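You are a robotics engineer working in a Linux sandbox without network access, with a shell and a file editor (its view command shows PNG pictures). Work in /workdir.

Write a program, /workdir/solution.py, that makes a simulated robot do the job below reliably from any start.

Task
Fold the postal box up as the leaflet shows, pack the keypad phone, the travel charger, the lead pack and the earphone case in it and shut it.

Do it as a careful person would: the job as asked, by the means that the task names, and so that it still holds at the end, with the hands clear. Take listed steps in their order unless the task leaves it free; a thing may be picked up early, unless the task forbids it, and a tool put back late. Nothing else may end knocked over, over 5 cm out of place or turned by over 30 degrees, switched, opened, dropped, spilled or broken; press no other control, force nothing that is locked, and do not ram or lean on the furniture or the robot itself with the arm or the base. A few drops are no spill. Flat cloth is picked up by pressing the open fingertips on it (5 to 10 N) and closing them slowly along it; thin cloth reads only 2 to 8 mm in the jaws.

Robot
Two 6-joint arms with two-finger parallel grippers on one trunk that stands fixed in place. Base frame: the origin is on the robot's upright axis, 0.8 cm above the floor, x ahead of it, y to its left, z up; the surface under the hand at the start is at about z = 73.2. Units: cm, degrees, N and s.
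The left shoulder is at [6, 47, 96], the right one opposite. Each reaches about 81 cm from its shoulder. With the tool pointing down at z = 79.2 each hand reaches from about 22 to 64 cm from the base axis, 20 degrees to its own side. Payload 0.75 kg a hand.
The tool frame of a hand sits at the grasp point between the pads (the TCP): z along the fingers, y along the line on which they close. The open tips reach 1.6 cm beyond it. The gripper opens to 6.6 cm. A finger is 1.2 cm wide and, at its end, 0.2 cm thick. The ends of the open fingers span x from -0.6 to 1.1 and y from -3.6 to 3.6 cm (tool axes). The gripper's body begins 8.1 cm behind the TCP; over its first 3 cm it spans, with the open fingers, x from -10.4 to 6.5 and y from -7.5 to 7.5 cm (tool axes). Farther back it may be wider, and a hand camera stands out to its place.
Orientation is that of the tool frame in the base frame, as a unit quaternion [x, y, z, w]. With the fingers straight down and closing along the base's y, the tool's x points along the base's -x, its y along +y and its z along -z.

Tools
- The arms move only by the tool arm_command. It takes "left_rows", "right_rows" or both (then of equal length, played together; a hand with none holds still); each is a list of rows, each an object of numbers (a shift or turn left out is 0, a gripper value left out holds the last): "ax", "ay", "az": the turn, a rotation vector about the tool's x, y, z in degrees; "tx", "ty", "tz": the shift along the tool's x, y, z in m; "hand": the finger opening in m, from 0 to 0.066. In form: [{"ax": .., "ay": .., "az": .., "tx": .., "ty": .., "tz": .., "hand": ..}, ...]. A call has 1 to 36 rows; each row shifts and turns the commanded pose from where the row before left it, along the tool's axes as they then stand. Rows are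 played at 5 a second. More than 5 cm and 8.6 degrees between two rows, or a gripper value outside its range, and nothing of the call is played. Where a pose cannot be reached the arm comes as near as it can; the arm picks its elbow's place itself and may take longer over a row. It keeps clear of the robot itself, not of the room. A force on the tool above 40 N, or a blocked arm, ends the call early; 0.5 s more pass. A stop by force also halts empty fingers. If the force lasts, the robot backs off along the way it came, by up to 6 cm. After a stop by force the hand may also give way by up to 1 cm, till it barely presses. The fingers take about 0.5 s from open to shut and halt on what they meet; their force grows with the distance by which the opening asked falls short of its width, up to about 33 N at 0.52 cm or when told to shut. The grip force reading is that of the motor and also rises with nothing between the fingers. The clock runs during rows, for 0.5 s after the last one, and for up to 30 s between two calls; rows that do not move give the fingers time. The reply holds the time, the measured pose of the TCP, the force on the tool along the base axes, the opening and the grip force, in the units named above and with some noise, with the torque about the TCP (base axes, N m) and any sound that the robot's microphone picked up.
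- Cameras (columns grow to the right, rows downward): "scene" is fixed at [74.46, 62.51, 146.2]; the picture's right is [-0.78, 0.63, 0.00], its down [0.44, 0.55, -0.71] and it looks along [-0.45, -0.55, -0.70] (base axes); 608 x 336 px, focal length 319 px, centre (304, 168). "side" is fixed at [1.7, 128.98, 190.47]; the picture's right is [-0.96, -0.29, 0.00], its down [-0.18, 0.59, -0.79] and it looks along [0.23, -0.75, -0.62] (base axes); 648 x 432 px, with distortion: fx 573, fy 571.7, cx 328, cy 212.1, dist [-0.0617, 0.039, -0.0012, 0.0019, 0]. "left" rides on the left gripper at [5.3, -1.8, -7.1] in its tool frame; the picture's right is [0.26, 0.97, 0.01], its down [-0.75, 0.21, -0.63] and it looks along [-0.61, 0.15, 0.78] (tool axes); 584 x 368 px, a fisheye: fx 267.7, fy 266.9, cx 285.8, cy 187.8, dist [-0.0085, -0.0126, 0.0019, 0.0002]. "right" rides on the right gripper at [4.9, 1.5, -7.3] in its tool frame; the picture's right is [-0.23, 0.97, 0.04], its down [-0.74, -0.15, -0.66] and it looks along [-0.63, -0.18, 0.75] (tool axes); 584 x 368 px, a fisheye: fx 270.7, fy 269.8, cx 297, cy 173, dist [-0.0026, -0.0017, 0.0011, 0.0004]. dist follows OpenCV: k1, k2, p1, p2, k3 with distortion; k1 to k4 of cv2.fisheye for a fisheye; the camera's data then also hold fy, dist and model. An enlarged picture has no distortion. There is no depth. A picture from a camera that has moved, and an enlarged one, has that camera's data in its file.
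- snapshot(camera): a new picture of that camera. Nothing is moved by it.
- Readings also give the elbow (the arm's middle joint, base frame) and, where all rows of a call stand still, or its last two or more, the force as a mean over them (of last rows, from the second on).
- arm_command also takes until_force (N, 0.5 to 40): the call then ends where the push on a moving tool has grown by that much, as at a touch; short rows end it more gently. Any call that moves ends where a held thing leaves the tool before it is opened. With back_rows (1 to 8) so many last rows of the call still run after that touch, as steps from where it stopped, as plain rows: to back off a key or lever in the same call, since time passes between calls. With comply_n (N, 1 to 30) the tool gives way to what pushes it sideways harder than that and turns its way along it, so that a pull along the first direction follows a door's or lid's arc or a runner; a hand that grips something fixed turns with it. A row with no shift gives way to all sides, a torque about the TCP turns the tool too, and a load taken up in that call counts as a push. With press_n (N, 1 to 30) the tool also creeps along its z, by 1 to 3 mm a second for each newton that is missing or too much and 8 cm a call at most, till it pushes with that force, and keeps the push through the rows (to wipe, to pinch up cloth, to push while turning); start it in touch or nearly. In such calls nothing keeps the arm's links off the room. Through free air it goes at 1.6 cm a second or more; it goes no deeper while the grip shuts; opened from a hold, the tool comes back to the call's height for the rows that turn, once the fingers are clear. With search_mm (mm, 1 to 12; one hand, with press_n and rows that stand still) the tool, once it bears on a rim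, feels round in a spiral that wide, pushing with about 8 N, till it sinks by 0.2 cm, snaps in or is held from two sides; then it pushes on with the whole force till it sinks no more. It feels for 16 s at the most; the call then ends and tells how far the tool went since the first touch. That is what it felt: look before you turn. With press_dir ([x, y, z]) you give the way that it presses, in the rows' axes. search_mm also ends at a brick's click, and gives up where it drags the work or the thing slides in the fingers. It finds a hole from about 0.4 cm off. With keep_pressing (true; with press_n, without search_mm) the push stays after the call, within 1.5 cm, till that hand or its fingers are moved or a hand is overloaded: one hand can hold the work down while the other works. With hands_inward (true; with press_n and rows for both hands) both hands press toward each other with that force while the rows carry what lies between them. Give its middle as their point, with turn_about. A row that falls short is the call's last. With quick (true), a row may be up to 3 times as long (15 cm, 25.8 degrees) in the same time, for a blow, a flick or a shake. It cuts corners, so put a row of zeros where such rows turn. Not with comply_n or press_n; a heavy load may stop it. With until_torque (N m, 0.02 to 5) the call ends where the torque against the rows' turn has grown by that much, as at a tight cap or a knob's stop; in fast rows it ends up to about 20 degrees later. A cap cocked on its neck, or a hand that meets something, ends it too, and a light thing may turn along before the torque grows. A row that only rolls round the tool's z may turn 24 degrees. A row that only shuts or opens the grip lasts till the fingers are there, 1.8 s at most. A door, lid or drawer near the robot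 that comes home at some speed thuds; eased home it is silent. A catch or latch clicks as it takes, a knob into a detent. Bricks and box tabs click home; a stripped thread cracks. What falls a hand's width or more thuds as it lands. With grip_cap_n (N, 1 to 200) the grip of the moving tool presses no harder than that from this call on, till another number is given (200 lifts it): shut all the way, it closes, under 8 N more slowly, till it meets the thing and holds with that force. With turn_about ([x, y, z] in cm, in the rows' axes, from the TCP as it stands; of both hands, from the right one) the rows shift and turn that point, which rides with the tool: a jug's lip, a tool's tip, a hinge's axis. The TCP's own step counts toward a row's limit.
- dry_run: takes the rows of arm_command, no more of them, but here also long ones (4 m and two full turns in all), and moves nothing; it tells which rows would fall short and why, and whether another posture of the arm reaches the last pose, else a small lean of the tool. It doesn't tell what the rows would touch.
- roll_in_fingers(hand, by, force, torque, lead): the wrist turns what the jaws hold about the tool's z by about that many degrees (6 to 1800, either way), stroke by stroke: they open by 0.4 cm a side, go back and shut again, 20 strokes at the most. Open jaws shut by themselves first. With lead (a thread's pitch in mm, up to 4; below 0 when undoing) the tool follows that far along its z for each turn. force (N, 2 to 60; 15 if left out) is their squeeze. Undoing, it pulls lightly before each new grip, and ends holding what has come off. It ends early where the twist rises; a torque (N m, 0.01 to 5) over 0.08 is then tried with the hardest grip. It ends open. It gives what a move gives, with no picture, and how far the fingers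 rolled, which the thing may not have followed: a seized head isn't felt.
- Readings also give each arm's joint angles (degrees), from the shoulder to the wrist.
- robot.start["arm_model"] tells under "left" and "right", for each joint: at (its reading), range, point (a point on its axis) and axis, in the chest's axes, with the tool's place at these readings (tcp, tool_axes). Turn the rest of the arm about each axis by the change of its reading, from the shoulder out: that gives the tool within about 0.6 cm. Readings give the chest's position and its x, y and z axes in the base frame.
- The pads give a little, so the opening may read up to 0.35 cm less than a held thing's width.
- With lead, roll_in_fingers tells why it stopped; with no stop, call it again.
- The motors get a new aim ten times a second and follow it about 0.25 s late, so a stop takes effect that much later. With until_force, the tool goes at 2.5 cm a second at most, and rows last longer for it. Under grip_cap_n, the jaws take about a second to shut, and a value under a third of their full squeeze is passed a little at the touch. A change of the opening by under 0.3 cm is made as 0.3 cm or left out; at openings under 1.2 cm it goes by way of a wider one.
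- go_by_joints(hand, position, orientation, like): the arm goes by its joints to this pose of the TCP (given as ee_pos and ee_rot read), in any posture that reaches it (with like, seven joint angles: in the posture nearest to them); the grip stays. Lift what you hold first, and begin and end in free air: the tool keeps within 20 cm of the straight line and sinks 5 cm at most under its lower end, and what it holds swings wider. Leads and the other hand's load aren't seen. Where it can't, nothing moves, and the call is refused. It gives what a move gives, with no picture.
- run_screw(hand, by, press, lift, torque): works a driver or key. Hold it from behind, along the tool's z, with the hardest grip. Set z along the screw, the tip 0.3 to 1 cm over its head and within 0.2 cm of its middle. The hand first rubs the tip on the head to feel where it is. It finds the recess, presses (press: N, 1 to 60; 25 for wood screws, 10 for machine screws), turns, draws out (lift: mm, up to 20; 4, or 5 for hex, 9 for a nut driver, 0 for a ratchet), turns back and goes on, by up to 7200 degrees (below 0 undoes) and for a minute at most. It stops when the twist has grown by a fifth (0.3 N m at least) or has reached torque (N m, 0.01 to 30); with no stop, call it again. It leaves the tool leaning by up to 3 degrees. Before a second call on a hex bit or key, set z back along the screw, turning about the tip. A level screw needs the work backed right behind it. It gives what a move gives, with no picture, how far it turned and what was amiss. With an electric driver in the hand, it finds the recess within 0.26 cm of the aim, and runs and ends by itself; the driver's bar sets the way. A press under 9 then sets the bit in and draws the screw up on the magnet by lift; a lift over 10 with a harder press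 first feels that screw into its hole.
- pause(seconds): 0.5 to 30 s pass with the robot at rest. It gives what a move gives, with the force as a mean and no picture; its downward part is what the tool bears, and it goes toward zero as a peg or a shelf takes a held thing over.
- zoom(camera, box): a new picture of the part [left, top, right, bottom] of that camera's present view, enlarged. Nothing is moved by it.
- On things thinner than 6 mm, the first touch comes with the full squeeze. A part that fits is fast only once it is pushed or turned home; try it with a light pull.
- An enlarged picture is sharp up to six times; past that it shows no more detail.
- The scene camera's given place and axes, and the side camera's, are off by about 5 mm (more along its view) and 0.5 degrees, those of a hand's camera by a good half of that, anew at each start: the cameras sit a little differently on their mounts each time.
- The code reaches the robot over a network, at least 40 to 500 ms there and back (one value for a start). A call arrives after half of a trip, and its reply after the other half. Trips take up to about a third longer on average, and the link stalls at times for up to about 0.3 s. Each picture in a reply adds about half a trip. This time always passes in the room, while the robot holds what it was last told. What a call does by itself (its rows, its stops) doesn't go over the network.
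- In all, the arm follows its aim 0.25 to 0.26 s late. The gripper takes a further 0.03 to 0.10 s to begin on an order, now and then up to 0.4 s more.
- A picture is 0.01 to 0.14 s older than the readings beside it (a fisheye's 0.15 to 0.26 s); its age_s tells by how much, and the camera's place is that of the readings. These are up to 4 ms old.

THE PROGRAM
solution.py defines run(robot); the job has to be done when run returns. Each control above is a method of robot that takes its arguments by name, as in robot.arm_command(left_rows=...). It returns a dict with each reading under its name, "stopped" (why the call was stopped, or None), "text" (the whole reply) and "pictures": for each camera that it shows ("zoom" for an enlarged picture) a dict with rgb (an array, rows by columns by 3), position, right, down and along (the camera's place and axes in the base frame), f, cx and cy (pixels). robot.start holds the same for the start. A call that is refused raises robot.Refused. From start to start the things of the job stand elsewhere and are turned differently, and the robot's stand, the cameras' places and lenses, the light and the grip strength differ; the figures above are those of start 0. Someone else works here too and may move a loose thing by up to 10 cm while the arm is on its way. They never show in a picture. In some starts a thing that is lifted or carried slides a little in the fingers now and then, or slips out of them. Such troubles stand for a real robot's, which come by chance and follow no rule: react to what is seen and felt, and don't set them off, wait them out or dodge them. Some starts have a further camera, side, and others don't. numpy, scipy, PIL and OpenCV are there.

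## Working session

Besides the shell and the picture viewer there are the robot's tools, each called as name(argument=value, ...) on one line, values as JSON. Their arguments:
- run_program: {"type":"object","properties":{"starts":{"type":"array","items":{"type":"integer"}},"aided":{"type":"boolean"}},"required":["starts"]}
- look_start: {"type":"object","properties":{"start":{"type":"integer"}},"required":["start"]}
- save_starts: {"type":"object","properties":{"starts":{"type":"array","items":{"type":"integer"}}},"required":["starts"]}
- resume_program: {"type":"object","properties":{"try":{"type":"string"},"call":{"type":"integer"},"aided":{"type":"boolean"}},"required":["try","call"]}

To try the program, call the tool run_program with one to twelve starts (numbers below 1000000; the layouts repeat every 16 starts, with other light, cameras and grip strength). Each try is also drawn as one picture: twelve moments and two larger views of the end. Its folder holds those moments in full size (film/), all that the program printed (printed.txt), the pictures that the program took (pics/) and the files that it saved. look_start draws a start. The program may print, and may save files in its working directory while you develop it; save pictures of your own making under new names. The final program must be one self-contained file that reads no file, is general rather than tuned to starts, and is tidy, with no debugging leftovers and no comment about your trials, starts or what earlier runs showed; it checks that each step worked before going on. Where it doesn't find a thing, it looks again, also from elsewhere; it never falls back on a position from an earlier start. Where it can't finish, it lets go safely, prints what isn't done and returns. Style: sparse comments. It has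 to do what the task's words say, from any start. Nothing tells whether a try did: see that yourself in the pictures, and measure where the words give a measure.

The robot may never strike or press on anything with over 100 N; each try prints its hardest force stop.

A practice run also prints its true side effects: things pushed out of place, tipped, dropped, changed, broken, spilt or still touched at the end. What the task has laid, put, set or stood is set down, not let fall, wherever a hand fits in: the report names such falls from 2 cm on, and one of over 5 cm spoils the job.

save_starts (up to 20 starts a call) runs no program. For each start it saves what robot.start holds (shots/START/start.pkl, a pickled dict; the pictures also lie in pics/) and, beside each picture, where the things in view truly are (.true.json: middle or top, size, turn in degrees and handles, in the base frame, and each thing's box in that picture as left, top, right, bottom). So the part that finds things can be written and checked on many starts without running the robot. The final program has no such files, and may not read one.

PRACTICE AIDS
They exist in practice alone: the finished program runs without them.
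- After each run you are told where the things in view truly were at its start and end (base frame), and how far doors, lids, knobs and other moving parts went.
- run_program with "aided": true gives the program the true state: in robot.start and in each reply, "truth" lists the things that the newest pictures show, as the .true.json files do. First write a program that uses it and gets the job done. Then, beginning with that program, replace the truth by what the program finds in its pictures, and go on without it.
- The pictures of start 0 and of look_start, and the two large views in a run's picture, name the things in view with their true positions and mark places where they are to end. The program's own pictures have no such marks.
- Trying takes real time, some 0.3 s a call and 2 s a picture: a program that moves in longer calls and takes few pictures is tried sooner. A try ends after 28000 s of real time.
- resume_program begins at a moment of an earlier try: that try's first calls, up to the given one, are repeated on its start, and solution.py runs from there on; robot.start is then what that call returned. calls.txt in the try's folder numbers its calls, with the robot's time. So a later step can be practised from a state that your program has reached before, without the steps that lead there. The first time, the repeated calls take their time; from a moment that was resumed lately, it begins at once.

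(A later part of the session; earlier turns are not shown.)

```bash
cd /workdir && cat src/g_moves.py | sed -n 1,170p
```

```text
# One moment of a move, in the box's frame: the working hand, the creases as bent then, the push that it takes.
Stage = namedtuple('Stage', 'pose opening bent push point way lift held', defaults=(None, np.zeros(3), None, np.zeros(3), np.eye(4), ()))
Loose = namedtuple('Loose', 'names low high')
CREASE_STIFFNESS = 0.009
SPIN = (0, 180)
LOCKED = {'front': 89.5, 'rim': 84, 'inner': 95, 'front ear+': 90, 'front ear-': 90, 'side+': 89, 'side-': 89}


def hand(frame, pitch, spin=0):
    """The tool with its fingertips about a frame's origin, closing along its y and tilted about that line."""
    return frame @ shift(z=0.5 * abs(sin(pitch))) @ turn(Y, pitch) @ pose(DOWN) @ turn(Z, spin) @ shift(-0.28, 0, -TIP_Z)


def set_after(bend):
    return 0.6 * max(bend - 15, 0)


def spring(box, name, angle):
    return CREASE_STIFFNESS * WIDTH[name] * max(angle - max(box.angles[name], set_after(angle)), 0)


class Press:
    """Shut fingers that hold a flat panel on the table."""

    def __init__(self, xs, ys, force=30):
        self.ranges = dict(hold_x=xs, hold_y=ys, hold_turn=(-270, 0, 270), hold_lean=(-35, 0, 35), hold_pitch=(-40, 0, 40))
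        self.force = force

    @staticmethod
    def pose(p):
        return hand(shift(p.hold_x, p.hold_y, HALF) @ turn(Z, p.hold_turn) @ turn(X, p.hold_lean), p.hold_pitch)


class Move:
    """A way of working: what the other hand holds, what it takes up, and the creases that it leaves in doubt."""

    hold = item = None
    loose = ()

    @property
    def choices(self):
        return {**self.ranges, **(self.hold.ranges if self.hold else {})}


class Sweep(Move):
    """A fingertip takes a flat panel up by its cut edge, gets under it and carries it round its crease."""

    def __init__(self, box, name, hold, to, top=38, thrust=None):
        self.box, self.name, self.hold, self.to, self.top = box, name, hold, to, top
        self.thrust = thrust or 2.2 * WIDTH[name] / LENGTH[name]
        self.last, self.first_lean, self.upright, self.narrow = name, -4, 110, 3.0
        ears = [ear for ear in PANELS if PANELS[ear][0] == name and box.angles[ear] < 20]
        self.dragging = 5 * len(ears) * name.startswith('side')
        self.loose = [Loose([name], 0, 112)] + [Loose(ears, -49, 0)] * bool(ears)
        self.ranges = dict(along=(-3.2, 0, 3.2), pitch=(-35, 0, 35), lean=(-36, -30, -21), last_lean=(-25, -8, -2), spin=SPIN)

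    def bent(self, angle):
        return {self.name: angle}

    def edge(self, bent=None):
        """The cut edge in the crease's frame, and the slope of the panel that it belongs to."""
        T = inv(self.box.crease(self.name)) @ self.box.crease(self.last, bent)
        T = T @ turn(X, {**self.box.angles, **(bent or {})}[self.last])
        return apply(T, (0, LENGTH[self.last], -HALF)), (np.degrees(np.arctan2(T[2, 1], T[1, 1])) + 45) % 360 - 45

    def stage(self, p, bent, lean, thrust=0, lift=0, depth=0, opening=WIDE, inner=False):
        """The edge lies on a finger, depth from its tip; on a panel steeper than the finger, the tip pushes."""
        crease, (edge, angle) = self.box.crease(self.name), self.edge(bent)
        slope, panel = np.maximum(angle, (114 if inner else 84) + lean), crease[:3, :3] @ rot(X, angle)
        tip = edge + vec(p.along, -depth * cos(slope), -depth * sin(slope))
        tip[..., 2] = np.maximum(tip[..., 2], -HALF - 0.17 * sin(lean))
        frame = crease @ pose(p=tip) @ turn(X, lean) @ shift(y=opening / 2 if inner else -opening / 2)
        return Stage(hand(frame, p.pitch, p.spin), opening, bent, panel @ (0, -thrust, lift), apply(crease, tip), panel[:, 2])

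    def flat(self):
        return self.edge()[0][2] < 0.4

    def beside(self, p):
        stage = self.stage(p, {}, self.first_lean) if self.flat() else self.swung(p, self.edge()[1])
        return Stage(pose(p=0.7 * self.box.crease(self.name)[:3, 1] + 0.4 * Z) @ stage.pose, stage.opening)

    def lifted(self, p, angle, thrust):
        return self.stage(p, self.bent(angle), p.lean + 0.7 * max(angle - 30, 0), thrust, min(angle / 12, 1) * 0.55 * self.thrust, 0.1)

    def swung(self, p, angle):
        edge, rest = self.edge()
        depth = np.interp(angle, (rest + 25, rest + 55), (min(edge[2] + HALF, 1.2), 1.2)) + np.interp(angle, (70, 110), (0, 0.5))
        bent, lean = self.bent(angle), p.lean + (p.last_lean - p.lean) * min(angle / self.upright, 1)
        lift = spring(self.box, self.last, bent[self.last]) / (LENGTH[self.last] - np.interp(angle, (60, 80), (0, depth)))
        lift += np.interp(angle, (125, 160), (0, self.dragging))
        return self.stage(p, bent, lean, np.interp(angle, (15, 45), (0.25 * self.thrust, 0)), lift, depth,
                          np.interp(angle, (90, 130), (WIDE, self.narrow)))

    def stroke(self, p):
        rest = self.edge()[1]
        return [self.swung(p, angle) for angle in np.r_[rest, np.linspace(rest, self.to, int((self.to - rest) / 5) + 2)]]

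    def stages(self, p):
        return [self.beside(p)] + [self.stage(p, {}, p.lean, self.thrust)] * int(self.flat()) + [
            self.swung(p, angle) for angle in np.linspace(self.edge()[1], self.to, 4)[1:]]


class Roll(Sweep):
    """The inner finger raises the front wall against the sides and turns the inner wall down; the outer one comes to back it."""

    # The inner fingertip's distance from the wall and its height, the lean, two creases, the push inward and down.
    PATH = [(3.1, 6.0, -35, 70, 0, 5, 1), (3.1, 5.0, -24, 88, 3, 4.5, 3), (3.1, 3.8, -8, 92, 25, 2.5, 6),
            (3.1, 1.9, 8, 92, 55, 0.5, 5), (3.0, 0.15, 16, 92, 58, 0, 4), (0.84, 0.6, 14, 72, 108, -1.5, 0),
            (0.84, 1.6, 12, 72, 108, 0, 0), (0.84, 1.1, 26, 84, 96, 0, 0)]

    def __init__(self, box, hold):
        # A wall that is already curled is raised by the outer finger.
        self.curled = box.angles['rim'] + box.angles['inner'] > 58
        super().__init__(box, 'front', hold, 89 if self.curled else 163, 48, 3.5)
        self.last, self.upright, self.narrow = 'front' if self.curled else 'inner', 85, WIDE
        self.loose = [Loose(['front'], 0, 98), Loose(['rim', 'inner'], 0, 98)]
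        self.ranges.update(lean=(-40, -34, -28), last_lean=(-42, -37, -34))

    def bent(self, angle):
        if self.curled:
            return {'front': angle}
        front, rim, inner = (self.box.angles[name] for name in ('front', 'rim', 'inner'))
        flex = np.clip((angle - front - rim - inner) / 5, 0, 6)
        front = min(angle - rim - inner - 2 * flex, 93)
        return {'front': front, 'rim': angle - front - inner - flex, 'inner': inner + flex}

    def swung(self, p, angle):
        if self.curled:
            return super().swung(p, angle)
        depth = np.interp(angle, (55, 95), (min(self.edge()[0][2], 1.5), 2.7))
        return self.stage(p, self.bent(angle), p.last_lean, np.interp(angle, (15, 60), (1.5, 0)), np.interp(angle, (100, 120), (1, 4)),
                          depth, np.interp(angle, (50, 85), (0, 4)), True)

    def rolled(self, p, t):
        inside, height, lean, rim, inner, inward, down = (np.interp(t, range(len(self.PATH)), row) for row in zip(*self.PATH))
        crease, tip = self.box.crease('front'), vec(p.along, -inside, height)
        opening = max((inside + 0.2) / cos(lean), (inside + 0.2) * cos(lean) + (5 - height) * sin(lean - 6))
        return Stage(hand(crease @ pose(p=tip) @ turn(X, lean) @ shift(y=opening / 2), p.pitch, p.spin), opening,
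                     {'front': 90, 'rim': rim, 'inner': inner}, crease[:3, :3] @ (0, -inward, -down), apply(crease, tip), -Z)

    def stroke(self, p):
        closing = [self.stage(p, self.bent(self.to), p.last_lean, 0, 4, 1.2, opening) for opening in (5.9, 5.2, 4.5)]
        return super().stroke(p) + closing * int(self.curled)

    def stages(self, p):
        return super().stages(p) + [self.rolled(p, 4)]


class Lid(Sweep):
    """The lid raises the back wall, and then comes over the tray."""

    def __init__(self, box, hold, to):
        super().__init__(box, 'back', hold, to, 48, 3.5)
        self.last, self.first_lean = 'lid', -38
        self.loose = [Loose(['back'], 0, 98), Loose(['lid'], -7, 98)]
        self.ranges.update(lean=(-50, -44, -38), last_lean=(-48, -40, -20))

    def bent(self, angle):
        lid = max(angle - 90, self.box.angles['lid'])
        return {'back': angle - lid, 'lid': lid}

    def swung(self, p, angle):
        lean = p.lean + (p.last_lean - p.lean) * np.interp(angle, (90, 180), (0, 1))
        depth = min(np.interp(angle, (60, 135, 160), (2.2, 4, 7)), 1.2 * self.edge(self.bent(angle))[0][2])
        return self.stage(p, self.bent(angle), lean, 0, 0.8, depth)


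class Guide:
```

```bash
cd /workdir && for r in runs/097_* runs/094_* runs/093_*; do echo "== $r"; awk '/^CK.*Roll/{f=1} /DONE roll/{f=0} f' $r/dev.txt | grep -E "plan|inner (52|58|108|96)/|trying" | head -8 | cut -c1-150; done 2>/dev/null | head -150
```

```text
== runs/097_start160
 plan along=0.5 pitch=15.3 lean=-33.2 last_lean=-35.4 spin=180.0 hx=1.7 hy=4.6 hturn=17.9 hlean=-22.6 hpitch=15.1 fault=0.1 score=0.3 right
    . 567 front 90/90 rim 92/97 inner 52/49  e [-0.7  0.3 -0.8] w 3.35 m3.0  box [0.2 0.1 0. ] 0 0 
    . 568 front 90/91 rim 92/97 inner 58/52  e [-0.5  0.4 -0.1] w 3.9 m0.4  box [0.2 0.1 0. ] 0 0 
    . 570 front 90/90 rim 72/69 inner 108/104  e [0.4 0.1 0.2] w 1.91 m0.0  box [ 1.  -0.3  0.2] 1 1 
    . 573 front 90/90 rim 72/70 inner 108/108  e [ 0.2  0.1 -0.3] w 2.38 m0.0  box [ 1.1 -0.2  0. ] 0 0 
    . 575 front 90/90 rim 84/80 inner 96/101  e [ 0.1  0.2 -0.3] w 1.87 m10.0  box [1.  0.2 0. ] 0 0 CLICK
== runs/097_start161
 plan along=-0.1 pitch=7.7 lean=-35.0 last_lean=-37.7 spin=0.0 hx=-1.5 hy=5.4 hturn=-43.7 hlean=-23.1 hpitch=-21.5 fault=0.2 score=0.4 left
trying again: the front does not come up
 plan along=-2.8 pitch=11.6 lean=-37.1 last_lean=-37.4 spin=0.0 hx=-1.7 hy=5.8 hturn=227.0 hlean=13.5 hpitch=-29.6 fault=0.1 score=0.3 left
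    . 566 front 90/91 rim 92/98 inner 52/47  e [ 0.2  0.3 -0.6] w 3.34 m2.4  box [0.  0.1 0. ] -1 0 
    . 567 front 90/91 rim 92/98 inner 58/48  e [ 0.3  0.5 -0.1] w 4.06 m-0.2  box [0.  0.1 0. ] -1 0 
    . 571 front 90/90 rim 72/69 inner 108/109  e [-0.3 -0.1  0.3] w 1.57 m0.0  box [-0.6 -0.4  0.1] -1 1 
    . 574 front 90/89 rim 72/72 inner 108/95  e [-0.   0.2  0. ] w 2.22 m0.0  box [-0.4 -0.4  0.3] 0 2 
    . 576 front 90/90 rim 84/80 inner 96/101  e [-0.5  0.8  1.4] w 1.53 m10.0  box [-0.7  0.3  0.9] -1 6 CLICK
== runs/097_start162
 plan along=1.8 pitch=13.3 lean=-30.9 last_lean=-37.9 spin=0.0 hx=4.1 hy=4.2 hturn=48.3 hlean=0.2 hpitch=15.2 fault=0.2 score=0.4 left
    . 554 front 90/91 rim 92/98 inner 52/47  e [ 0.1  0.2 -0.5] w 3.14 m2.3  box [-0.1  0.1 -0. ] 0 0 
    . 555 front 90/90 rim 92/97 inner 58/57  e [ 0.1  0.1 -0.1] w 3.86 m0.4  box [-0.1  0.1 -0. ] 0 0 
    . 557 front 90/91 rim 72/72 inner 108/98  e [-0.4 -0.5 -0. ] w 2.23 m0.0  box [-0.7 -1.   0.1] 0 1 
    . 560 front 90/90 rim 72/70 inner 108/108  e [ 0.  -0.  -0.3] w 2.38 m0.0  box [-0.6 -0.3 -0. ] 0 0 
    . 562 front 90/90 rim 84/80 inner 96/101  e [-0.1  0.1 -0.3] w 1.96 m10.0  box [-0.8  0.  -0. ] 0 0 CLICK
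== runs/097_start163
 plan along=0.8 pitch=9.2 lean=-33.5 last_lean=-36.1 spin=0.0 hx=-0.0 hy=5.6 hturn=15.3 hlean=-16.5 hpitch=16.3 fault=0.1 score=0.3 left
    . 472 front 90/91 rim 92/99 inner 52/42  e [-0.1  0.3 -0.1] w 3.35 m1.9  box [0.  0.1 0. ] 0 0 
    . 473 front 90/91 rim 92/98 inner 58/53  e [ 0.1  0.2 -0.1] w 3.81 m1.6  box [0.  0.1 0. ] 0 0 
    . 476 front 90/90 rim 72/73 inner 108/108  e [-0.6 -0.7  0.1] w 1.46 m0.0  box [-0.6 -0.9  0.1] 0 1 
    . 479 front 90/90 rim 72/70 inner 108/108  e [-0.3  0.   0.3] w 2.08 m0.0  box [-0.7 -0.3  0. ] 0 0 
    . 481 front 90/90 rim 84/80 inner 96/101  e [-0.5  0.2  0.4] w 1.76 m10.0  box [-0.9 -0.   0. ] 0 0 CLICK
== runs/097_start164
 plan along=-0.8 pitch=-15.9 lean=-31.1 last_lean=-36.7 spin=0.0 hx=-1.1 hy=5.0 hturn=96.6 hlean=-5.1 hpitch=40.0 fault=0.1 score=0.4 left
    . 529 front 90/91 rim 92/99 inner 52/45  e [ 0.6  0.3 -0.5] w 3.33 m2.4  box [-0.1  0.1 -0. ] 0 0 
    . 530 front 90/91 rim 92/98 inner 58/51  e [ 0.9  0.4 -0.1] w 3.85 m0.9  box [-0.1  0.1 -0. ] 0 0 
    . 533 front 90/89 rim 72/69 inner 108/101  e [-0.5 -0.2  0.5] w 2.24 m0.0  box [-1.2 -0.7 -0. ] -2 1 
    . 536 front 90/89 rim 72/75 inner 108/92  e [0.  0.5 0.2] w 2.16 m0.0  box [-1.  -0.   0.1] 0 1 
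    . 538 front 90/90 rim 84/80 inner 96/101  e [0.1 0.8 0. ] w 1.72 m10.0  box [-1.1  0.6 -0. ] 0 0 CLICK
== runs/097_start165
 plan along=-1.6 pitch=-15.8 lean=-32.2 last_lean=-37.2 spin=0.0 hx=-0.4 hy=4.0 hturn=64.7 hlean=-17.3 hpitch=29.3 fault=0.1 score=0.3 left
trying again: stopped in row 6 (left hand): the force on the tool passed its limit at 40 N (the readings are from after the stop); the commanded pose 
 plan along=0.4 pitch=-11.7 lean=-33.9 last_lean=-38.5 spin=0.0 hx=-1.9 hy=6.0 hturn=168.5 hlean=27.6 hpitch=10.2 fault=0.1 score=0.6 left
    . 543 front 90/91 rim 92/99 inner 52/40  e [0.2 0.1 0.1] w 3.26 m0.5  box [-0. -0. -0.] -1 0 
    . 544 front 90/90 rim 92/97 inner 58/52  e [ 0.5  0.2 -0.1] w 3.92 m0.8  box [-0. -0. -0.] -1 0 
    . 548 front 90/90 rim 72/81 inner 108/100  e [-0.6 -0.6  0.2] w 1.48 m0.0  box [-0.9 -0.8 -0. ] -2 0 CLICK
== runs/097_start166
 plan along=-1.1 pitch=9.0 lean=-35.1 last_lean=-37.9 spin=0.0 hx=-0.9 hy=5.5 hturn=-32.3 hlean=-29.1 hpitch=-15.1 fault=0.1 score=0.4 left
    . 484 front 90/91 rim 92/98 inner 52/44  e [ 0.1  0.2 -0.2] w 3.28 m2.7  box [ 0.1  0.2 -0. ] 0 0 
    . 485 front 90/91 rim 92/93 inner 58/44  e [ 0.5  0.5 -0. ] w 4.33 m1.9  box [ 0.1  0.2 -0. ] 0 0 
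    . 487 front 90/88 rim 72/36 inner 108/114  e [-0.5 -0.9 -0.2] w 3.32 m0.0  box [-1.  -1.7 -0. ] 0 0 
    . 490 front 90/80 rim 72/49 inner 108/78  e [ 0.1 -0.1 -0.4] w 4.37 m0.0  box [-0.5 -0.9  0.3] 1 2 
    . 492 front 90/88 rim 84/20 inner 96/109  e [ 0.1  0.4 -0.6] w 3.99 m10.0  box [-0.6 -0.4 -0. ] 1 0 
    . 494 front 90/52 rim 72/40 inner 108/63  e [ 0.1 -0.3 -0.3] w 5.0 m0.0  box [-0.7  1.2 -0. ] 2 0 
    . 496 front 90/91 rim 84/21 inner 96/20  e [0.1 0.7 1. ] w 0.84 m14.0  box [-0.5  0.7 -0. ] 1 0 
== runs/097_start167
 plan along=1.2 pitch=-15.6 lean=-33.8 last_lean=-37.1 spin=0.0 hx=-0.4 hy=5.9 hturn=68.6 hlean=-13.1 hpitch=23.1 fault=0.1 score=0.3 left
    . 530 front 90/91 rim 92/99 inner 52/44  e [ 0.3  0.3 -0.3] w 3.28 m2.3  box [ 0.   0.2 -0. ] 0 0 
    . 531 front 90/91 rim 92/98 inner 58/45  e [ 0.6  0.6 -0.1] w 4.16 m1.4  box [-0.   0.3 -0. ] 0 0 
    . 533 front 90/90 rim 72/69 inner 108/108  e [-0.6 -0.2 -0. ] w 1.74 m0.0  box [-1.1 -0.5 -0. ] -1 0 
    . 536 front 90/89 rim 72/76 inner 108/94  e [-0.1 -0.  -0.3] w 2.18 m0.0  box [-0.8 -0.4 -0. ] 0 0 
    . 538 front 90/90 rim 84/80 inner 96/101  e [ 0.1  0.3 -0.3] w 1.83 m10.0  box [-0.8  0.3 -0. ] 0 0 CLICK
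== runs/094_start135
 plan along=0.6 pitch=-17.5 lean=-34.1 last_lean=-37.5 spin=0.0 hx=-0.3 hy=4.4 hturn=142.3 hlean=32.4 hpitch=22.7 fault=0.1 score=0.4 left
    . 664 front 90/88 rim 92/98 inner 52/52  e [ 1.1  0.2 -0.9] w 3.27 m3.5  box [ 0.   0.2 -0. ] 0 0 
    . 665 front 90/91 rim 92/91 inner 58/57  e [ 1.   0.4 -0.1] w 3.86 m0.6  box [-0.1  0.2 -0. ] 0 0 
    . 667 front 90/90 rim 72/69 inner 108/108  e [-0.6 -0.6 -0.1] w 1.82 m0.0  box [-1.4 -0.9 -0. ] -1 0 
    . 670 front 90/89 rim 72/74 inner 108/94  e [-0.2 -0.2 -0.6] w 2.38 m0.0  box [-1.2 -0.8 -0. ] 0 0 
    . 672 front 90/90 rim 84/76 inner 96/104  e [ 0.4  0.3 -0.1] w 1.82 m10.0  box [-1.   0.1  0.2] 1 1 
    . 674 front 90/90 rim 72/77 inner 108/102  e [-0.1 -0.4 -0.5] w 2.9 m0.0  box [-1.3 -0.2 -0. ] 0 0 
    . 676 front 90/90 rim 84/79 inner 96/101  e [ 0.8  0.6 -0.5] w 1.85 m14.0  box [-0.9  0.4 -0. ] 2 0 
== runs/094_start144
 plan along=-1.0 pitch=-8.7 lean=-34.0 last_lean=-36.6 spin=180.0 hx=0.1 hy=6.0 hturn=-25.9 hlean=-23.3 hpitch=-24.3 fault=0.1 score=0.4 right
    . 555 front 90/90 rim 92/97 inner 52/49  e [-0.   0.  -0.4] w 3.31 m1.7  box [ 0.1  0.1 -0. ] 0 0 
    . 556 front 90/90 rim 92/97 inner 58/50  e [-0.1  0.3 -0.1] w 4.01 m-0.1  box [ 0.1  0.1 -0. ] 0 0 
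    . 559 front 90/90 rim 72/69 inner 108/109  e [ 0.9 -0.8  0.3] w 1.58 m0.0  box [ 1.1 -1.1  0.3] 0 2 
    . 562 front 90/89 rim 72/73 inner 108/98  e [ 0.5 -0.4 -0.2] w 2.03 m0.0  box [ 0.9 -1.   0.5] -1 3 
    . 564 front 90/90 rim 84/78 inner 96/102  e [ 0.6 -0.2 -0.1] w 1.96 m10.0  box [ 1.1 -0.3  0.5] -1 3 
    . 566 front 90/90 rim 72/79 inner 108/100  e [ 0.3 -0.1  0.1] w 3.02 m0.0  box [ 1.1 -0.2 -0. ] -1 0 
== runs/094_start146
 plan along=1.0 pitch=-0.3 lean=-33.7 last_lean=-35.7 spin=0.0 hx=2.1 hy=6.0 hturn=109.3 hlean=7.0 hpitch=24.7 fault=0.3 score=0.5 left
    . 560 front 90/90 rim 92/98 inner 52/44  e [ 0.1  0.2 -0.1] w 3.37 m2.1  box [-0.   0.2 -0. ] -1 0 
    . 561 front 90/90 rim 92/98 inner 58/53  e [ 0.2  0.3 -0.1] w 3.91 m1.8  box [-0.   0.2 -0. ] -1 0 
    . 564 front 90/90 rim 72/69 inner 108/111  e [-1.1 -0.8  0.9] w 1.27 m0.0  box [-1.3 -1.   0.2] 0 2 
    . 567 front 90/89 rim 72/76 inner 108/91  e [-0.6 -0.5  0.2] w 2.16 m0.0  box [-1.  -0.9 -0. ] 1 0 
    . 569 front 90/90 rim 84/80 inner 96/101  e [-0.7 -0.   0.4] w 1.78 m10.0  box [-1.1 -0.2 -0. ] 1 0 CLICK
== runs/094_start148
 plan along=1.1 pitch=12.3 lean=-37.3 last_lean=-36.4 spin=0.0 hx=1.9 hy=3.9 hturn=98.6 hlean=8.4 hpitch=26.3 fault=0.2 score=0.4 left
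    . 565 front 90/91 rim 92/98 inner 52/46  e [ 0.4  0.2 -0.5] w 3.28 m1.2  box [-0.   0.1 -0. ] 0 0 
    . 566 front 90/91 rim 92/98 inner 58/53  e [ 0.5  0.2 -0.1] w 3.84 m-0.9  box [-0.   0.1 -0. ] 0 0 
    . 568 front 90/90 rim 72/69 inner 108/108  e [-0.1 -0.2 -0.1] w 1.69 m0.0  box [-0.4 -0.6 -0. ] -1 0 
    . 571 front 90/89 rim 72/76 inner 108/93  e [ 0.3  0.1 -0.5] w 2.31 m0.0  box [-0.3 -0.5 -0. ] 0 1 
    . 573 front 90/90 rim 84/80 inner 96/101  e [-0.   0.2 -0.7] w 2.11 m10.0  box [-0.4  0.1 -0. ] -1 0 CLICK
== runs/094_start149
 plan along=0.8 pitch=-10.9 lean=-36.2 last_lean=-38.0 spin=0.0 hx=1.4 hy=5.7 hturn=126.4 hlean=20.5 hpitch=15.3 fault=0.2 score=0.4 left
trying again: stopped in row 6 (left hand): the force on the tool passed its limit at 40 N (the readings are from after the stop); the commanded pose 
 plan along=1.0 pitch=-11.1 lean=-35.5 last_lean=-40.5 spin=0.0 hx=2.5 hy=6.0 hturn=123.4 hlean=11.9 hpitch=22.9 fault=0.2 score=0.3 left
    . 576 front 90/90 rim 92/99 inner 52/41  e [ 0.2  0.1 -0.1] w 3.28 m-0.6  box [-0.1 -0.1 -0. ] 0 0 
    . 577 front 90/90 rim 92/98 inner 58/47  e [ 0.5  0.2 -0.1] w 4.06 m-0.7  box [-0.1 -0.1 -0. ] 0 0 
    . 579 front 90/90 rim 72/68 inner 108/110  e [-0.3 -0.3 -0.1] w 1.62 m0.0  box [-0.7 -0.6 -0. ] -1 0 
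    . 582 front 90/89 rim 72/75 inner 108/94  e [-0.  -0.2 -0.6] w 2.3 m0.0  box [-0.6 -0.8 -0. ] 0 0 
    . 584 front 90/90 rim 84/76 inner 96/104  e [ 0.1  0.1 -0.6] w 1.99 m10.0  box [-0.6 -0.1 -0. ] 1 0 
== runs/094_start150
 plan along=2.2 pitch=12.7 lean=-34.6 last_lean=-38.1 spin=0.0 hx=3.9 hy=4.0 hturn=131.0 hlean=18.4 hpitch=16.2 fault=0.2 score=0.5 left
    . 538 front 90/91 rim 92/98 inner 52/46  e [-0.1  0.1 -0.3] w 3.2 m1.5  box [ 0.   0.1 -0. ] -1 0 
    . 539 front 90/90 rim 92/98 inner 58/53  e [-0.1  0.1 -0.1] w 4.0 m0.2  box [ 0.   0.1 -0. ] -1 0 
    . 541 front 90/90 rim 72/69 inner 108/109  e [-0.4 -0.3 -0.1] w 1.72 m0.0  box [-0.3 -0.6 -0. ] -1 0 
    . 544 front 90/89 rim 72/76 inner 108/93  e [-0.3 -0.3 -0.5] w 2.36 m0.0  box [-0.3 -0.7  0.1] 0 1 
    . 546 front 90/90 rim 84/80 inner 96/101  e [-0.6  0.1 -0.4] w 2.08 m10.0  box [-0.5  0.  -0. ] -1 0 CLICK
== runs/094_start151
 plan along=-2.3 pitch=-10.0 lean=-34.5 last_lean=-36.9 spin=0.0 hx=-1.6 hy=5.4 hturn=83.0 hlean=-13.2 hpitch=21.4 fault=0.2 score=0.5 left
    . 571 front 90/91 rim 92/98 inner 52/44  e [ 0.3  0.3 -0.3] w 3.32 m2.9  box [0.  0.1 0. ] -1 0 
    . 572 front 90/91 rim 92/98 inner 58/47  e [ 0.4  0.4 -0.1] w 4.07 m1.7  box [0.  0.1 0. ] -1 0 
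    . 574 front 90/90 rim 72/69 inner 108/106  e [-0.6 -0.2  0.2] w 1.8 m0.0  box [-0.9 -0.6  0.1] -1 1 
    . 577 front 90/89 rim 72/76 inner 108/92  e [-0.5 -0.4 -0.2] w 2.2 m0.0  box [-0.9 -0.9  0. ] -1 0 
    . 579 front 90/90 rim 84/79 inner 96/101  e [-0.4  1.4  4.1] w 0.88 m10.0  box [-1.1  0.2  2.1] 0 14 CLICK
== runs/094_start153
 plan along=-0.9 pitch=9.7 lean=-32.0 last_lean=-35.2 spin=0.0 hx=-0.6 hy=6.0 hturn=120.7 hlean=9.3 hpitch=29.8 fault=0.1 score=0.4 left
    . 531 front 90/91 rim 92/99 inner 52/43  e [ 0.4  0.2 -0.2] w 3.29 m1.0  box [-0.   0.1 -0. ] 0 0 
    . 532 front 90/91 rim 92/98 inner 58/49  e [ 0.4  0.4 -0.1] w 4.0 m0.1  box [-0.   0.1 -0. ] 0 0 
    . 536 front 90/90 rim 72/69 inner 108/110  e [-0.4 -0.6  0.2] w 1.58 m0.0  box [-0.6 -0.7  0.1] -1 0 
    . 539 front 90/89 rim 72/72 inner 108/94  e [0.1 0.2 0.1] w 2.26 m0.0  box [-0.4 -0.4  0.3] 1 2 
    . 541 front 90/90 rim 84/80 inner 96/101  e [-0.2  0.5  0.2] w 1.83 m10.0  box [-0.6  0.3  0.3] 1 2 CLICK
== runs/094_start155
 plan along=-0.9 pitch=11.2 lean=-31.5 last_lean=-38.1 spin=0.0 hx=1.0 hy=5.1 hturn=132.3 hlean=14.1 hpitch=29.4 fault=0.1 score=0.4 left
    . 396 front 90/91 rim 92/98 inner 52/45  e [ 0.   0.2 -0.2] w 3.42 m1.8  box [-0.1  0.1  0. ] 0 0 
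    . 397 front 90/91 rim 92/98 inner 58/52  e [ 0.1  0.3 -0.1] w 3.86 m1.2  box [-0.1  0.1  0. ] 0 0 
    . 399 front 90/90 rim 72/68 inner 108/107  e [-0.3 -0.2  0. ] w 1.85 m0.0  box [-0.5 -0.7  0.2] 0 1 
    . 402 front 90/89 rim 72/76 inner 108/92  e [ 0.1  0.1 -0.3] w 2.26 m0.0  box [-0.3 -0.5  0.2] 2 1 
    . 404 front 90/90 rim 84/80 inner 96/101  e [-0.3  0.1 -0.5] w 2.05 m10.0  box [-0.6  0.   0.1] 1 0 CLICK
== runs/094_start156
 plan along=-1.3 pitch=-10.0 lean=-32.5 last_lean=-35.5 spin=0.0 hx=-0.3 hy=6.0 hturn=137.5 hlean=26.0 hpitch=12.9 fault=0.2 score=0.5 left
    . 542 front 90/91 rim 92/98 inner 52/43  e [ 0.3  0.2 -0.2] w 3.26 m1.6  box [-0.1  0.1  0. ] 0 0 
    . 543 front 90/91 rim 92/98 inner 58/47  e [ 0.7  0.5 -0.1] w 4.11 m1.2  box [-0.1  0.1  0. ] 0 0 
    . 545 front 90/91 rim 72/80 inner 108/84  e [-0.3 -0.1  0.2] w 2.63 m0.0  box [-0.9 -1.   0.2] -1 2 
    . 548 front 90/90 rim 72/70 inner 108/108  e [ 0.1  0.1 -0.4] w 2.37 m0.0  box [-1.  -0.4  0. ] -1 0 
    . 550 front 90/90 rim 84/80 inner 96/101  e [ 0.2  0.2 -0.3] w 1.96 m10.0  box [-1.   0.1  0. ] 0 0 CLICK
== runs/094_start157
 plan along=-0.1 pitch=-13.6 lean=-32.6 last_lean=-36.4 spin=0.0 hx=-0.5 hy=5.3 hturn=150.6 hlean=29.2 hpitch=16.6 fault=0.1 score=0.4 left
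    . 477 front 90/90 rim 92/99 inner 52/46  e [ 0.5  0.2 -0.5] w 3.26 m1.8  box [-0.   0.2 -0. ] 0 0 
    . 478 front 90/91 rim 92/98 inner 58/47  e [ 0.6  0.5 -0. ] w 4.09 m-0.0  box [-0.   0.2 -0. ] 0 0 
    . 480 front 90/90 rim 72/71 inner 108/109  e [-0.2 -0.2  0.1] w 1.46 m0.0  box [-0.6 -0.3  0.1] -1 1 
    . 483 front 90/90 rim 72/70 inner 108/108  e [-0.  -0.1 -0.3] w 2.37 m0.0  box [-0.6 -0.3 -0. ] -1 0 
    . 485 front 90/90 rim 84/79 inner 96/101  e [ 0.3  0.4 -0.2] w 1.85 m10.0  box [-0.6  0.3 -0. ] 1 0 CLICK
== runs/094_start158
 plan along=0.7 pitch=-13.7 lean=-34.8 last_lean=-37.5 spin=0.0 hx=0.5 hy=5.0 hturn=-45.1 hlean=-13.9 hpitch=-28.6 fault=0.1 score=0.3 left
    . 535 front 90/91 rim 92/98 inner 52/45  e [ 0.7  0.3 -0.4] w 3.29 m2.4  box [-0.1  0.2  0. ] 0 0 
    . 536 front 90/91 rim 92/98 inner 58/53  e [ 0.8  0.4 -0.1] w 3.78 m1.0  box [-0.1  0.2  0. ] 0 0 
    . 539 front 90/90 rim 72/70 inner 108/108  e [-0.2 -0.4  0.1] w 1.7 m0.0  box [-0.9 -0.6  0. ] -2 0 
    . 542 front 90/89 rim 72/75 inner 108/93  e [0.1 0.5 0.2] w 2.13 m0.0  box [-0.7 -0.1  0.3] -1 2 
    . 544 front 90/90 rim 84/79 inner 96/101  e [ 0.4  0.9 -0.1] w 1.76 m10.0  box [-0.7  0.7  0.1] 1 1 CLICK
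== runs/093_start129
```

```bash
cd /workdir && cat src/c_box.py; awk '/^CK 382/{f=1} /^CK 441/{f=0} f' runs/097_start166/dev.txt | cut -c1-200; cat pic.py; cat lib.py
```

```text
# The blank's die cut, flat: x across it, y from the front wall to the lid, z up from the card's middle.
HALF = 0.14
SIDE_X, WALL_Y, EAR_Y, RIM_Y, INNER_Y, WING_X, FLAP_Y = 11.14, 8.67, 8.32, 13.55, 14.25, 10.69, 29.86


def mirrored(points):
    return points + [(-x, y) for x, y in points[::-1]]


def die_cut():
    """Panels by name: parent, a point of the crease, the way the panel extends from it, outline."""
    cut = {
        'base': (None, (0, 0), Y, mirrored([(SIDE_X, -WALL_Y), (SIDE_X, WALL_Y)])),
        'front': ('base', (0, -WALL_Y), -Y, mirrored([(11.3, -RIM_Y), (11.3, -WALL_Y)])),
        'rim': ('front', (0, -RIM_Y), -Y, mirrored([(10.9, -INNER_Y), (10.9, -RIM_Y)])),
        'inner': ('rim', (0, -INNER_Y), -Y, mirrored([(10.57, -18.77), (10.9, -INNER_Y)])),
        'back': ('base', (0, WALL_Y), Y, mirrored([(SIDE_X, WALL_Y), (SIDE_X, RIM_Y)])),
        'lid': ('back', (0, RIM_Y), Y, mirrored([(WING_X, RIM_Y), (WING_X, FLAP_Y)])),
        'flap': ('lid', (0, FLAP_Y), Y, mirrored([(10.28, FLAP_Y), (9.04, 34.06)])),
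    }
    for s, tag in ((1, '+'), (-1, '-')):
        half = {
            'side': ('base', (s * SIDE_X, 0), s * X,
                     [(SIDE_X, -EAR_Y), (16.05, -EAR_Y), (16.05, EAR_Y), (SIDE_X, EAR_Y)]),
            'front ear': ('side' + tag, (0, -EAR_Y), -Y,
                          [(11.48, -14.16), (14.86, -14.16), (15.88, -12.14), (15.88, -EAR_Y), (11.48, -EAR_Y)]),
            'back ear': ('side' + tag, (0, EAR_Y), Y,
                         [(11.48, EAR_Y), (15.88, EAR_Y), (15.88, 12.14), (14.86, 14.14), (11.48, 14.14)]),
            'wing': ('lid', (s * WING_X, 0), s * X,
                     [(WING_X, 14.3), (11.5, 14.6), (12.4, 15.1), (13.2, 15.95), (14.1, 17.4), (14.82, 18.86),
                      (14.82, 27.77), (WING_X, 29.33)]),
        }
        for name, (parent, crease, way, outline) in half.items():
            cut[name + tag] = (parent, crease, way, [(s * x, y) for x, y in outline][::s])
    return {name: (parent, np.array([*crease, 0.0]), way, np.array(outline))
            for name, (parent, crease, way, outline) in cut.items()}


PANELS = die_cut()


def panel_poses(angles):
    poses = {}
    for name, (parent, crease, way, _) in PANELS.items():
        R = rot((way[1], -way[0], 0), angles[name])
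        poses[name] = poses.get(parent, np.eye(4)) @ pose(R, crease - R @ crease)
    return poses


def lineage(name):
    return {name} | lineage(PANELS[name][0]) if name else set()


def stacked(poses):
    return np.stack(np.broadcast_arrays(*poses.values()), -3)


def outside_by(outline, pts):
    """How far points lie outside a convex anticlockwise outline (below zero: inside)."""
    along = np.roll(outline, -1, 0) - outline
    out = np.c_[along[:, 1], -along[:, 0]] / np.linalg.norm(along, axis=1)[:, None]
    return (pts[..., :2] @ out.T - (out * outline).sum(1)).max(-1)


def edge_samples(step=0.6):
    """Points on the panels' edges: panel, place, direction, whether it is cut there and shows its dark flutes."""
    rows = []
    for index, (_, _, _, outline) in enumerate(PANELS.values()):
        for a, b in zip(outline, np.roll(outline, -1, 0)):
            way, count = unit(vec(*(b - a), 0)), int(round(norm(b - a) / step))
            for t in (np.arange(count) + 0.5) / count:
                p = vec(*(a + t * (b - a)), 0)
                cut = min(outside_by(panel[3], p + 0.05 * np.cross(way, Z)) for panel in PANELS.values()) > 0
                rows.append((index, p, way, cut, cut and abs(way[1]) > 0.7))
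    return SimpleNamespace(**dict(zip(('panel', 'point', 'way', 'cut', 'fluted'), map(np.array, zip(*rows)))))


def face_samples():
    grid = block(np.arange(-15.5, 16), np.arange(-18.5, 34), [0])[::3]
    inside = np.array([outside_by(panel[3], grid) < 0 for panel in PANELS.values()])
    return SimpleNamespace(panel=inside.argmax(0)[inside.any(0)], point=grid[inside.any(0)])


def carried(frames, points):
    return (frames[..., :3, :3] @ points[..., None])[..., 0] + frames[..., :3, 3]


EDGES, FACES = edge_samples(), face_samples()
SLABS = {name: prism(panel[3], -HALF, HALF) for name, panel in PANELS.items()}
LENGTH = {name: float(((outline - crease[:2]) @ way[:2]).max()) for name, (_, crease, way, outline) in PANELS.items()}
WIDTH = {name: float(np.ptp(outline @ np.cross(way, Z)[:2])) for name, (_, _, way, outline) in PANELS.items()}


class Box:
    """Where the box lies and how far each crease is folded."""

    def __init__(self, place):
        self.place = place
        self.angles = dict.fromkeys(PANELS, 0.0)

    def panels(self, bent=None):
        return panel_poses({**self.angles, **(bent or {})})

    def crease(self, name, bent=None):
        """A crease's frame: x along it from its middle, y where the flat panel points, z to its inside."""
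        parent, point, way, outline = PANELS[name]
        along = np.cross(way, Z)
        span = (outline - point[:2]) @ along[:2]
        return self.panels(bent)[parent] @ pose(np.array([along, way, Z]).T, point + along * (span.max() + span.min()) / 2)

    def solids(self, bent=None, lift=np.eye(4)):
        poses = self.panels(bent)
        return [slab @ inv(lift @ poses[name]) for name, slab in SLABS.items()]

    def outline(self, bent=None):
        poses, cut = self.panels(bent), np.flatnonzero(EDGES.cut)[::6]
        corners = [apply(poses[name], vec(*PANELS[name][3].T, 0)) for name in SLABS]
        return np.vstack(corners + [carried(stacked(poses)[EDGES.panel[cut]], EDGES.point[cut])])

    def points(self):
        frames = stacked(self.panels())
        return np.vstack([carried(frames[EDGES.panel], EDGES.point)[::4], carried(frames[FACES.panel], FACES.point)[::4]])
CK 382 Sweep side+ 97 t=672
 plan along=-1.1 pitch=-2.3 lean=-32.3 last_lean=-8.6 spin=0.0 hx=-1.7 hy=-2.5 hturn=-101.7 hlean=10.2 hpitch=13.0 fault=0.0 score=0.1 right
  look 397 [42.6  4.3] 176.0 d0.11 ag0.88  
    . 402 side+ 85/83  e [0.1 0.2 0.1] w 6.59 m0.0  box [ 0.1  0.1 -0. ] 0 0 
    . 403 side+ 97/92  e [0.2 0.1 0.2] w 6.05 m0.0  box [ 0.1  0.1 -0. ] 0 0 
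    . 404 side+ 97/92  e [0.2 0.1 0.2] w 6.07 m0.2  box [ 0.1  0.1 -0. ] 0 0 
    . 405 side+ 97/92  e [0.2 0.1 0.1] w 6.09 m0.3  box [ 0.1  0.1 -0. ] 0 0 
    . 406 side+ 61/91  e [ 0.   0.1 -0.5] w 6.57 m0.0  box [ 0.1  0.1 -0. ] 0 0 
  look 413 [42.6  4.3] 176.0 d0.04 ag0.92  side+=92/91
CK 413 Sweep side- 97 t=727
 plan along=-2.7 pitch=-30.9 lean=-30.8 last_lean=-3.3 spin=180.0 hx=2.3 hy=1.4 hturn=-8.8 hlean=-15.3 hpitch=-2.1 fault=0.0 score=0.3 left
  look 427 [42.6  4.2] 176.0 d0.13 ag0.91  
    . 432 side- 88/90  e [ 0.1 -0.3 -0.7] w 6.59 m0.0  box [ 0.1  0.1 -0. ] -1 0 
    . 433 side- 97/92  e [-0.1 -0.4 -0.6] w 6.09 m-0.1  box [ 0.2  0.1 -0. ] 0 0 
    . 434 side- 64/92  e [ 0.1 -0.1 -0.3] w 6.57 m0.0  box [ 0.2  0.1 -0. ] 0 0 
  look 441 [42.5  4.3] 177.0 d0.11 ag0.91  side-=91/92
DONE turn_in_ears 441 t=768
exec(open('/workdir/lib.py').read())
run=sys.argv[1];L=log(run);ims=[]
for a in sys.argv[2:]:
    n=min(k for k in L if k>=int(a) and L[k][2]['pictures']);im=cv2.imread(picfile(run,n))[...,::-1].copy();k=min(560/im.shape[1],370/im.shape[0]);im=cv2.resize(im,None,fx=k,fy=k,interpolation=cv2.INTER_AREA);cv2.putText(im,str(n),(5,20),0,.7,(255,255,0),2);ims.append(im)
sheet(ims,3,scale=.85)
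import glob,json,pickle,sys,time,os
for _f in sorted(glob.glob('/workdir/src/[a-w]_*.py'))+['/workdir/src/x_dev.py','/workdir/src/x_job.py']: exec(compile(open(_f).read(),_f,'exec'))
np.set_printoptions(precision=2,suppress=True,linewidth=200)
STARTS=sorted(int(d.split('/')[-1]) for d in glob.glob('/workdir/shots/*'))
def start(s): return pickle.load(open(f'/workdir/shots/{s}/start.pkl','rb'))
def truth(s):
    D={}
    for f in glob.glob(f'/workdir/shots/{s}/pics/000_*.true.json'):
        T=json.load(open(f));D.update({t['name']:t for t in (T if isinstance(T,list) else T['things'])})
    return D
def sheet(ims,cols,out='/tmp/o.png',scale=1):
    H=max(i.shape[0] for i in ims);W=max(i.shape[1] for i in ims);M=np.zeros((H*-(-len(ims)//cols),W*cols,3),np.uint8)
    for k,i in enumerate(ims):
        i=np.clip(i,0,255).astype(np.uint8);i=i if i.ndim==3 else i[...,None]
        M[H*(k//cols):H*(k//cols)+i.shape[0],W*(k%cols):W*(k%cols)+i.shape[1]]=i
    cv2.imwrite(out,cv2.resize(M,None,fx=scale,fy=scale,interpolation=cv2.INTER_AREA if scale<1 else cv2.INTER_NEAREST)[...,::-1])
def overlay(J,S,reach=.3):
    ims=[]
    for s in S:
        im=np.clip(s.colour*1.3,0,255).astype(np.uint8);im[s.open<.5]//=2
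        for m in J.matches([s],reach):
            for p,f in zip(m.px,m.found): cv2.circle(im,tuple(np.int32(p*16)),12,(0,255,0) if f else (255,0,0),-1,cv2.LINE_AA,4)
        ims.append(im)
    return ims
class _R:
    class Refused(Exception): pass
_LOGS={}
def log(run):
    if run not in _LOGS: _LOGS[run]={n:(name,kw,r) for name,kw,r,n in pickle.load(open(f'/workdir/runs/{run}/log.pkl','rb'))}
    return _LOGS[run]
def looks(run): return sorted(int(f.split('look')[-1][:-3]) for f in glob.glob(f'/workdir/runs/{run}/look*.ck'))
def picfile(run,n):
    L=log(run);ns=[k for k in L if k and L[k][2]['pictures']]
    fs=sorted((f for f in glob.glob(f'/workdir/runs/{run}/pics/*.png')),key=lambda f:int(f.split('/')[-1].split('_')[0]))
    return fs[len(fs)-len(ns)+ns.index(n)]
def sight(J,run,n):
    name,kw,r=log(run)[n];k,pic=list(r['pictures'].items())[0]
    pic=dict(pic,rgb=cv2.imread(picfile(run,n))[...,::-1])
    J.robot.truth.update({t['name']:t for t in r.get('truth',[])});J.robot.n=n
    return Sight(pic,{c.side:c for c in J.stands+J.arms}[kw['camera']],J.arms)
def relook(run,n,extra=0,name='look'):
    r=_R();J=Dev.load(r,f'{run}/{name}{n}');L=log(run);r.truth={t['name']:t for t in L[n][2].get('truth',[])};S=[]
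    while n+1 in L:
        n+=1
        if L[n][0] in('zoom','snapshot'): S.append(sight(J,run,n))
        elif extra and L[n+1][0]=='snapshot':
            extra-=1
            for a in J.arms: a.read(L[n][2])
        else: break
    return J,S
def trueangles(J): return {k:v for k,v in J.tangles(J.robot.truth.values()).items()}
def crop(s,im,pt,r,size=400):
    c=s.pixels(pt);h=r*s.f[0]/norm(pt-s.T[:3,3]);k=size/2/h
    return cv2.warpAffine(im,np.array([[k,0,size/2-k*c[0]],[0,k,size/2-k*c[1]]]),(size,size),flags=cv2.INTER_CUBIC)
```

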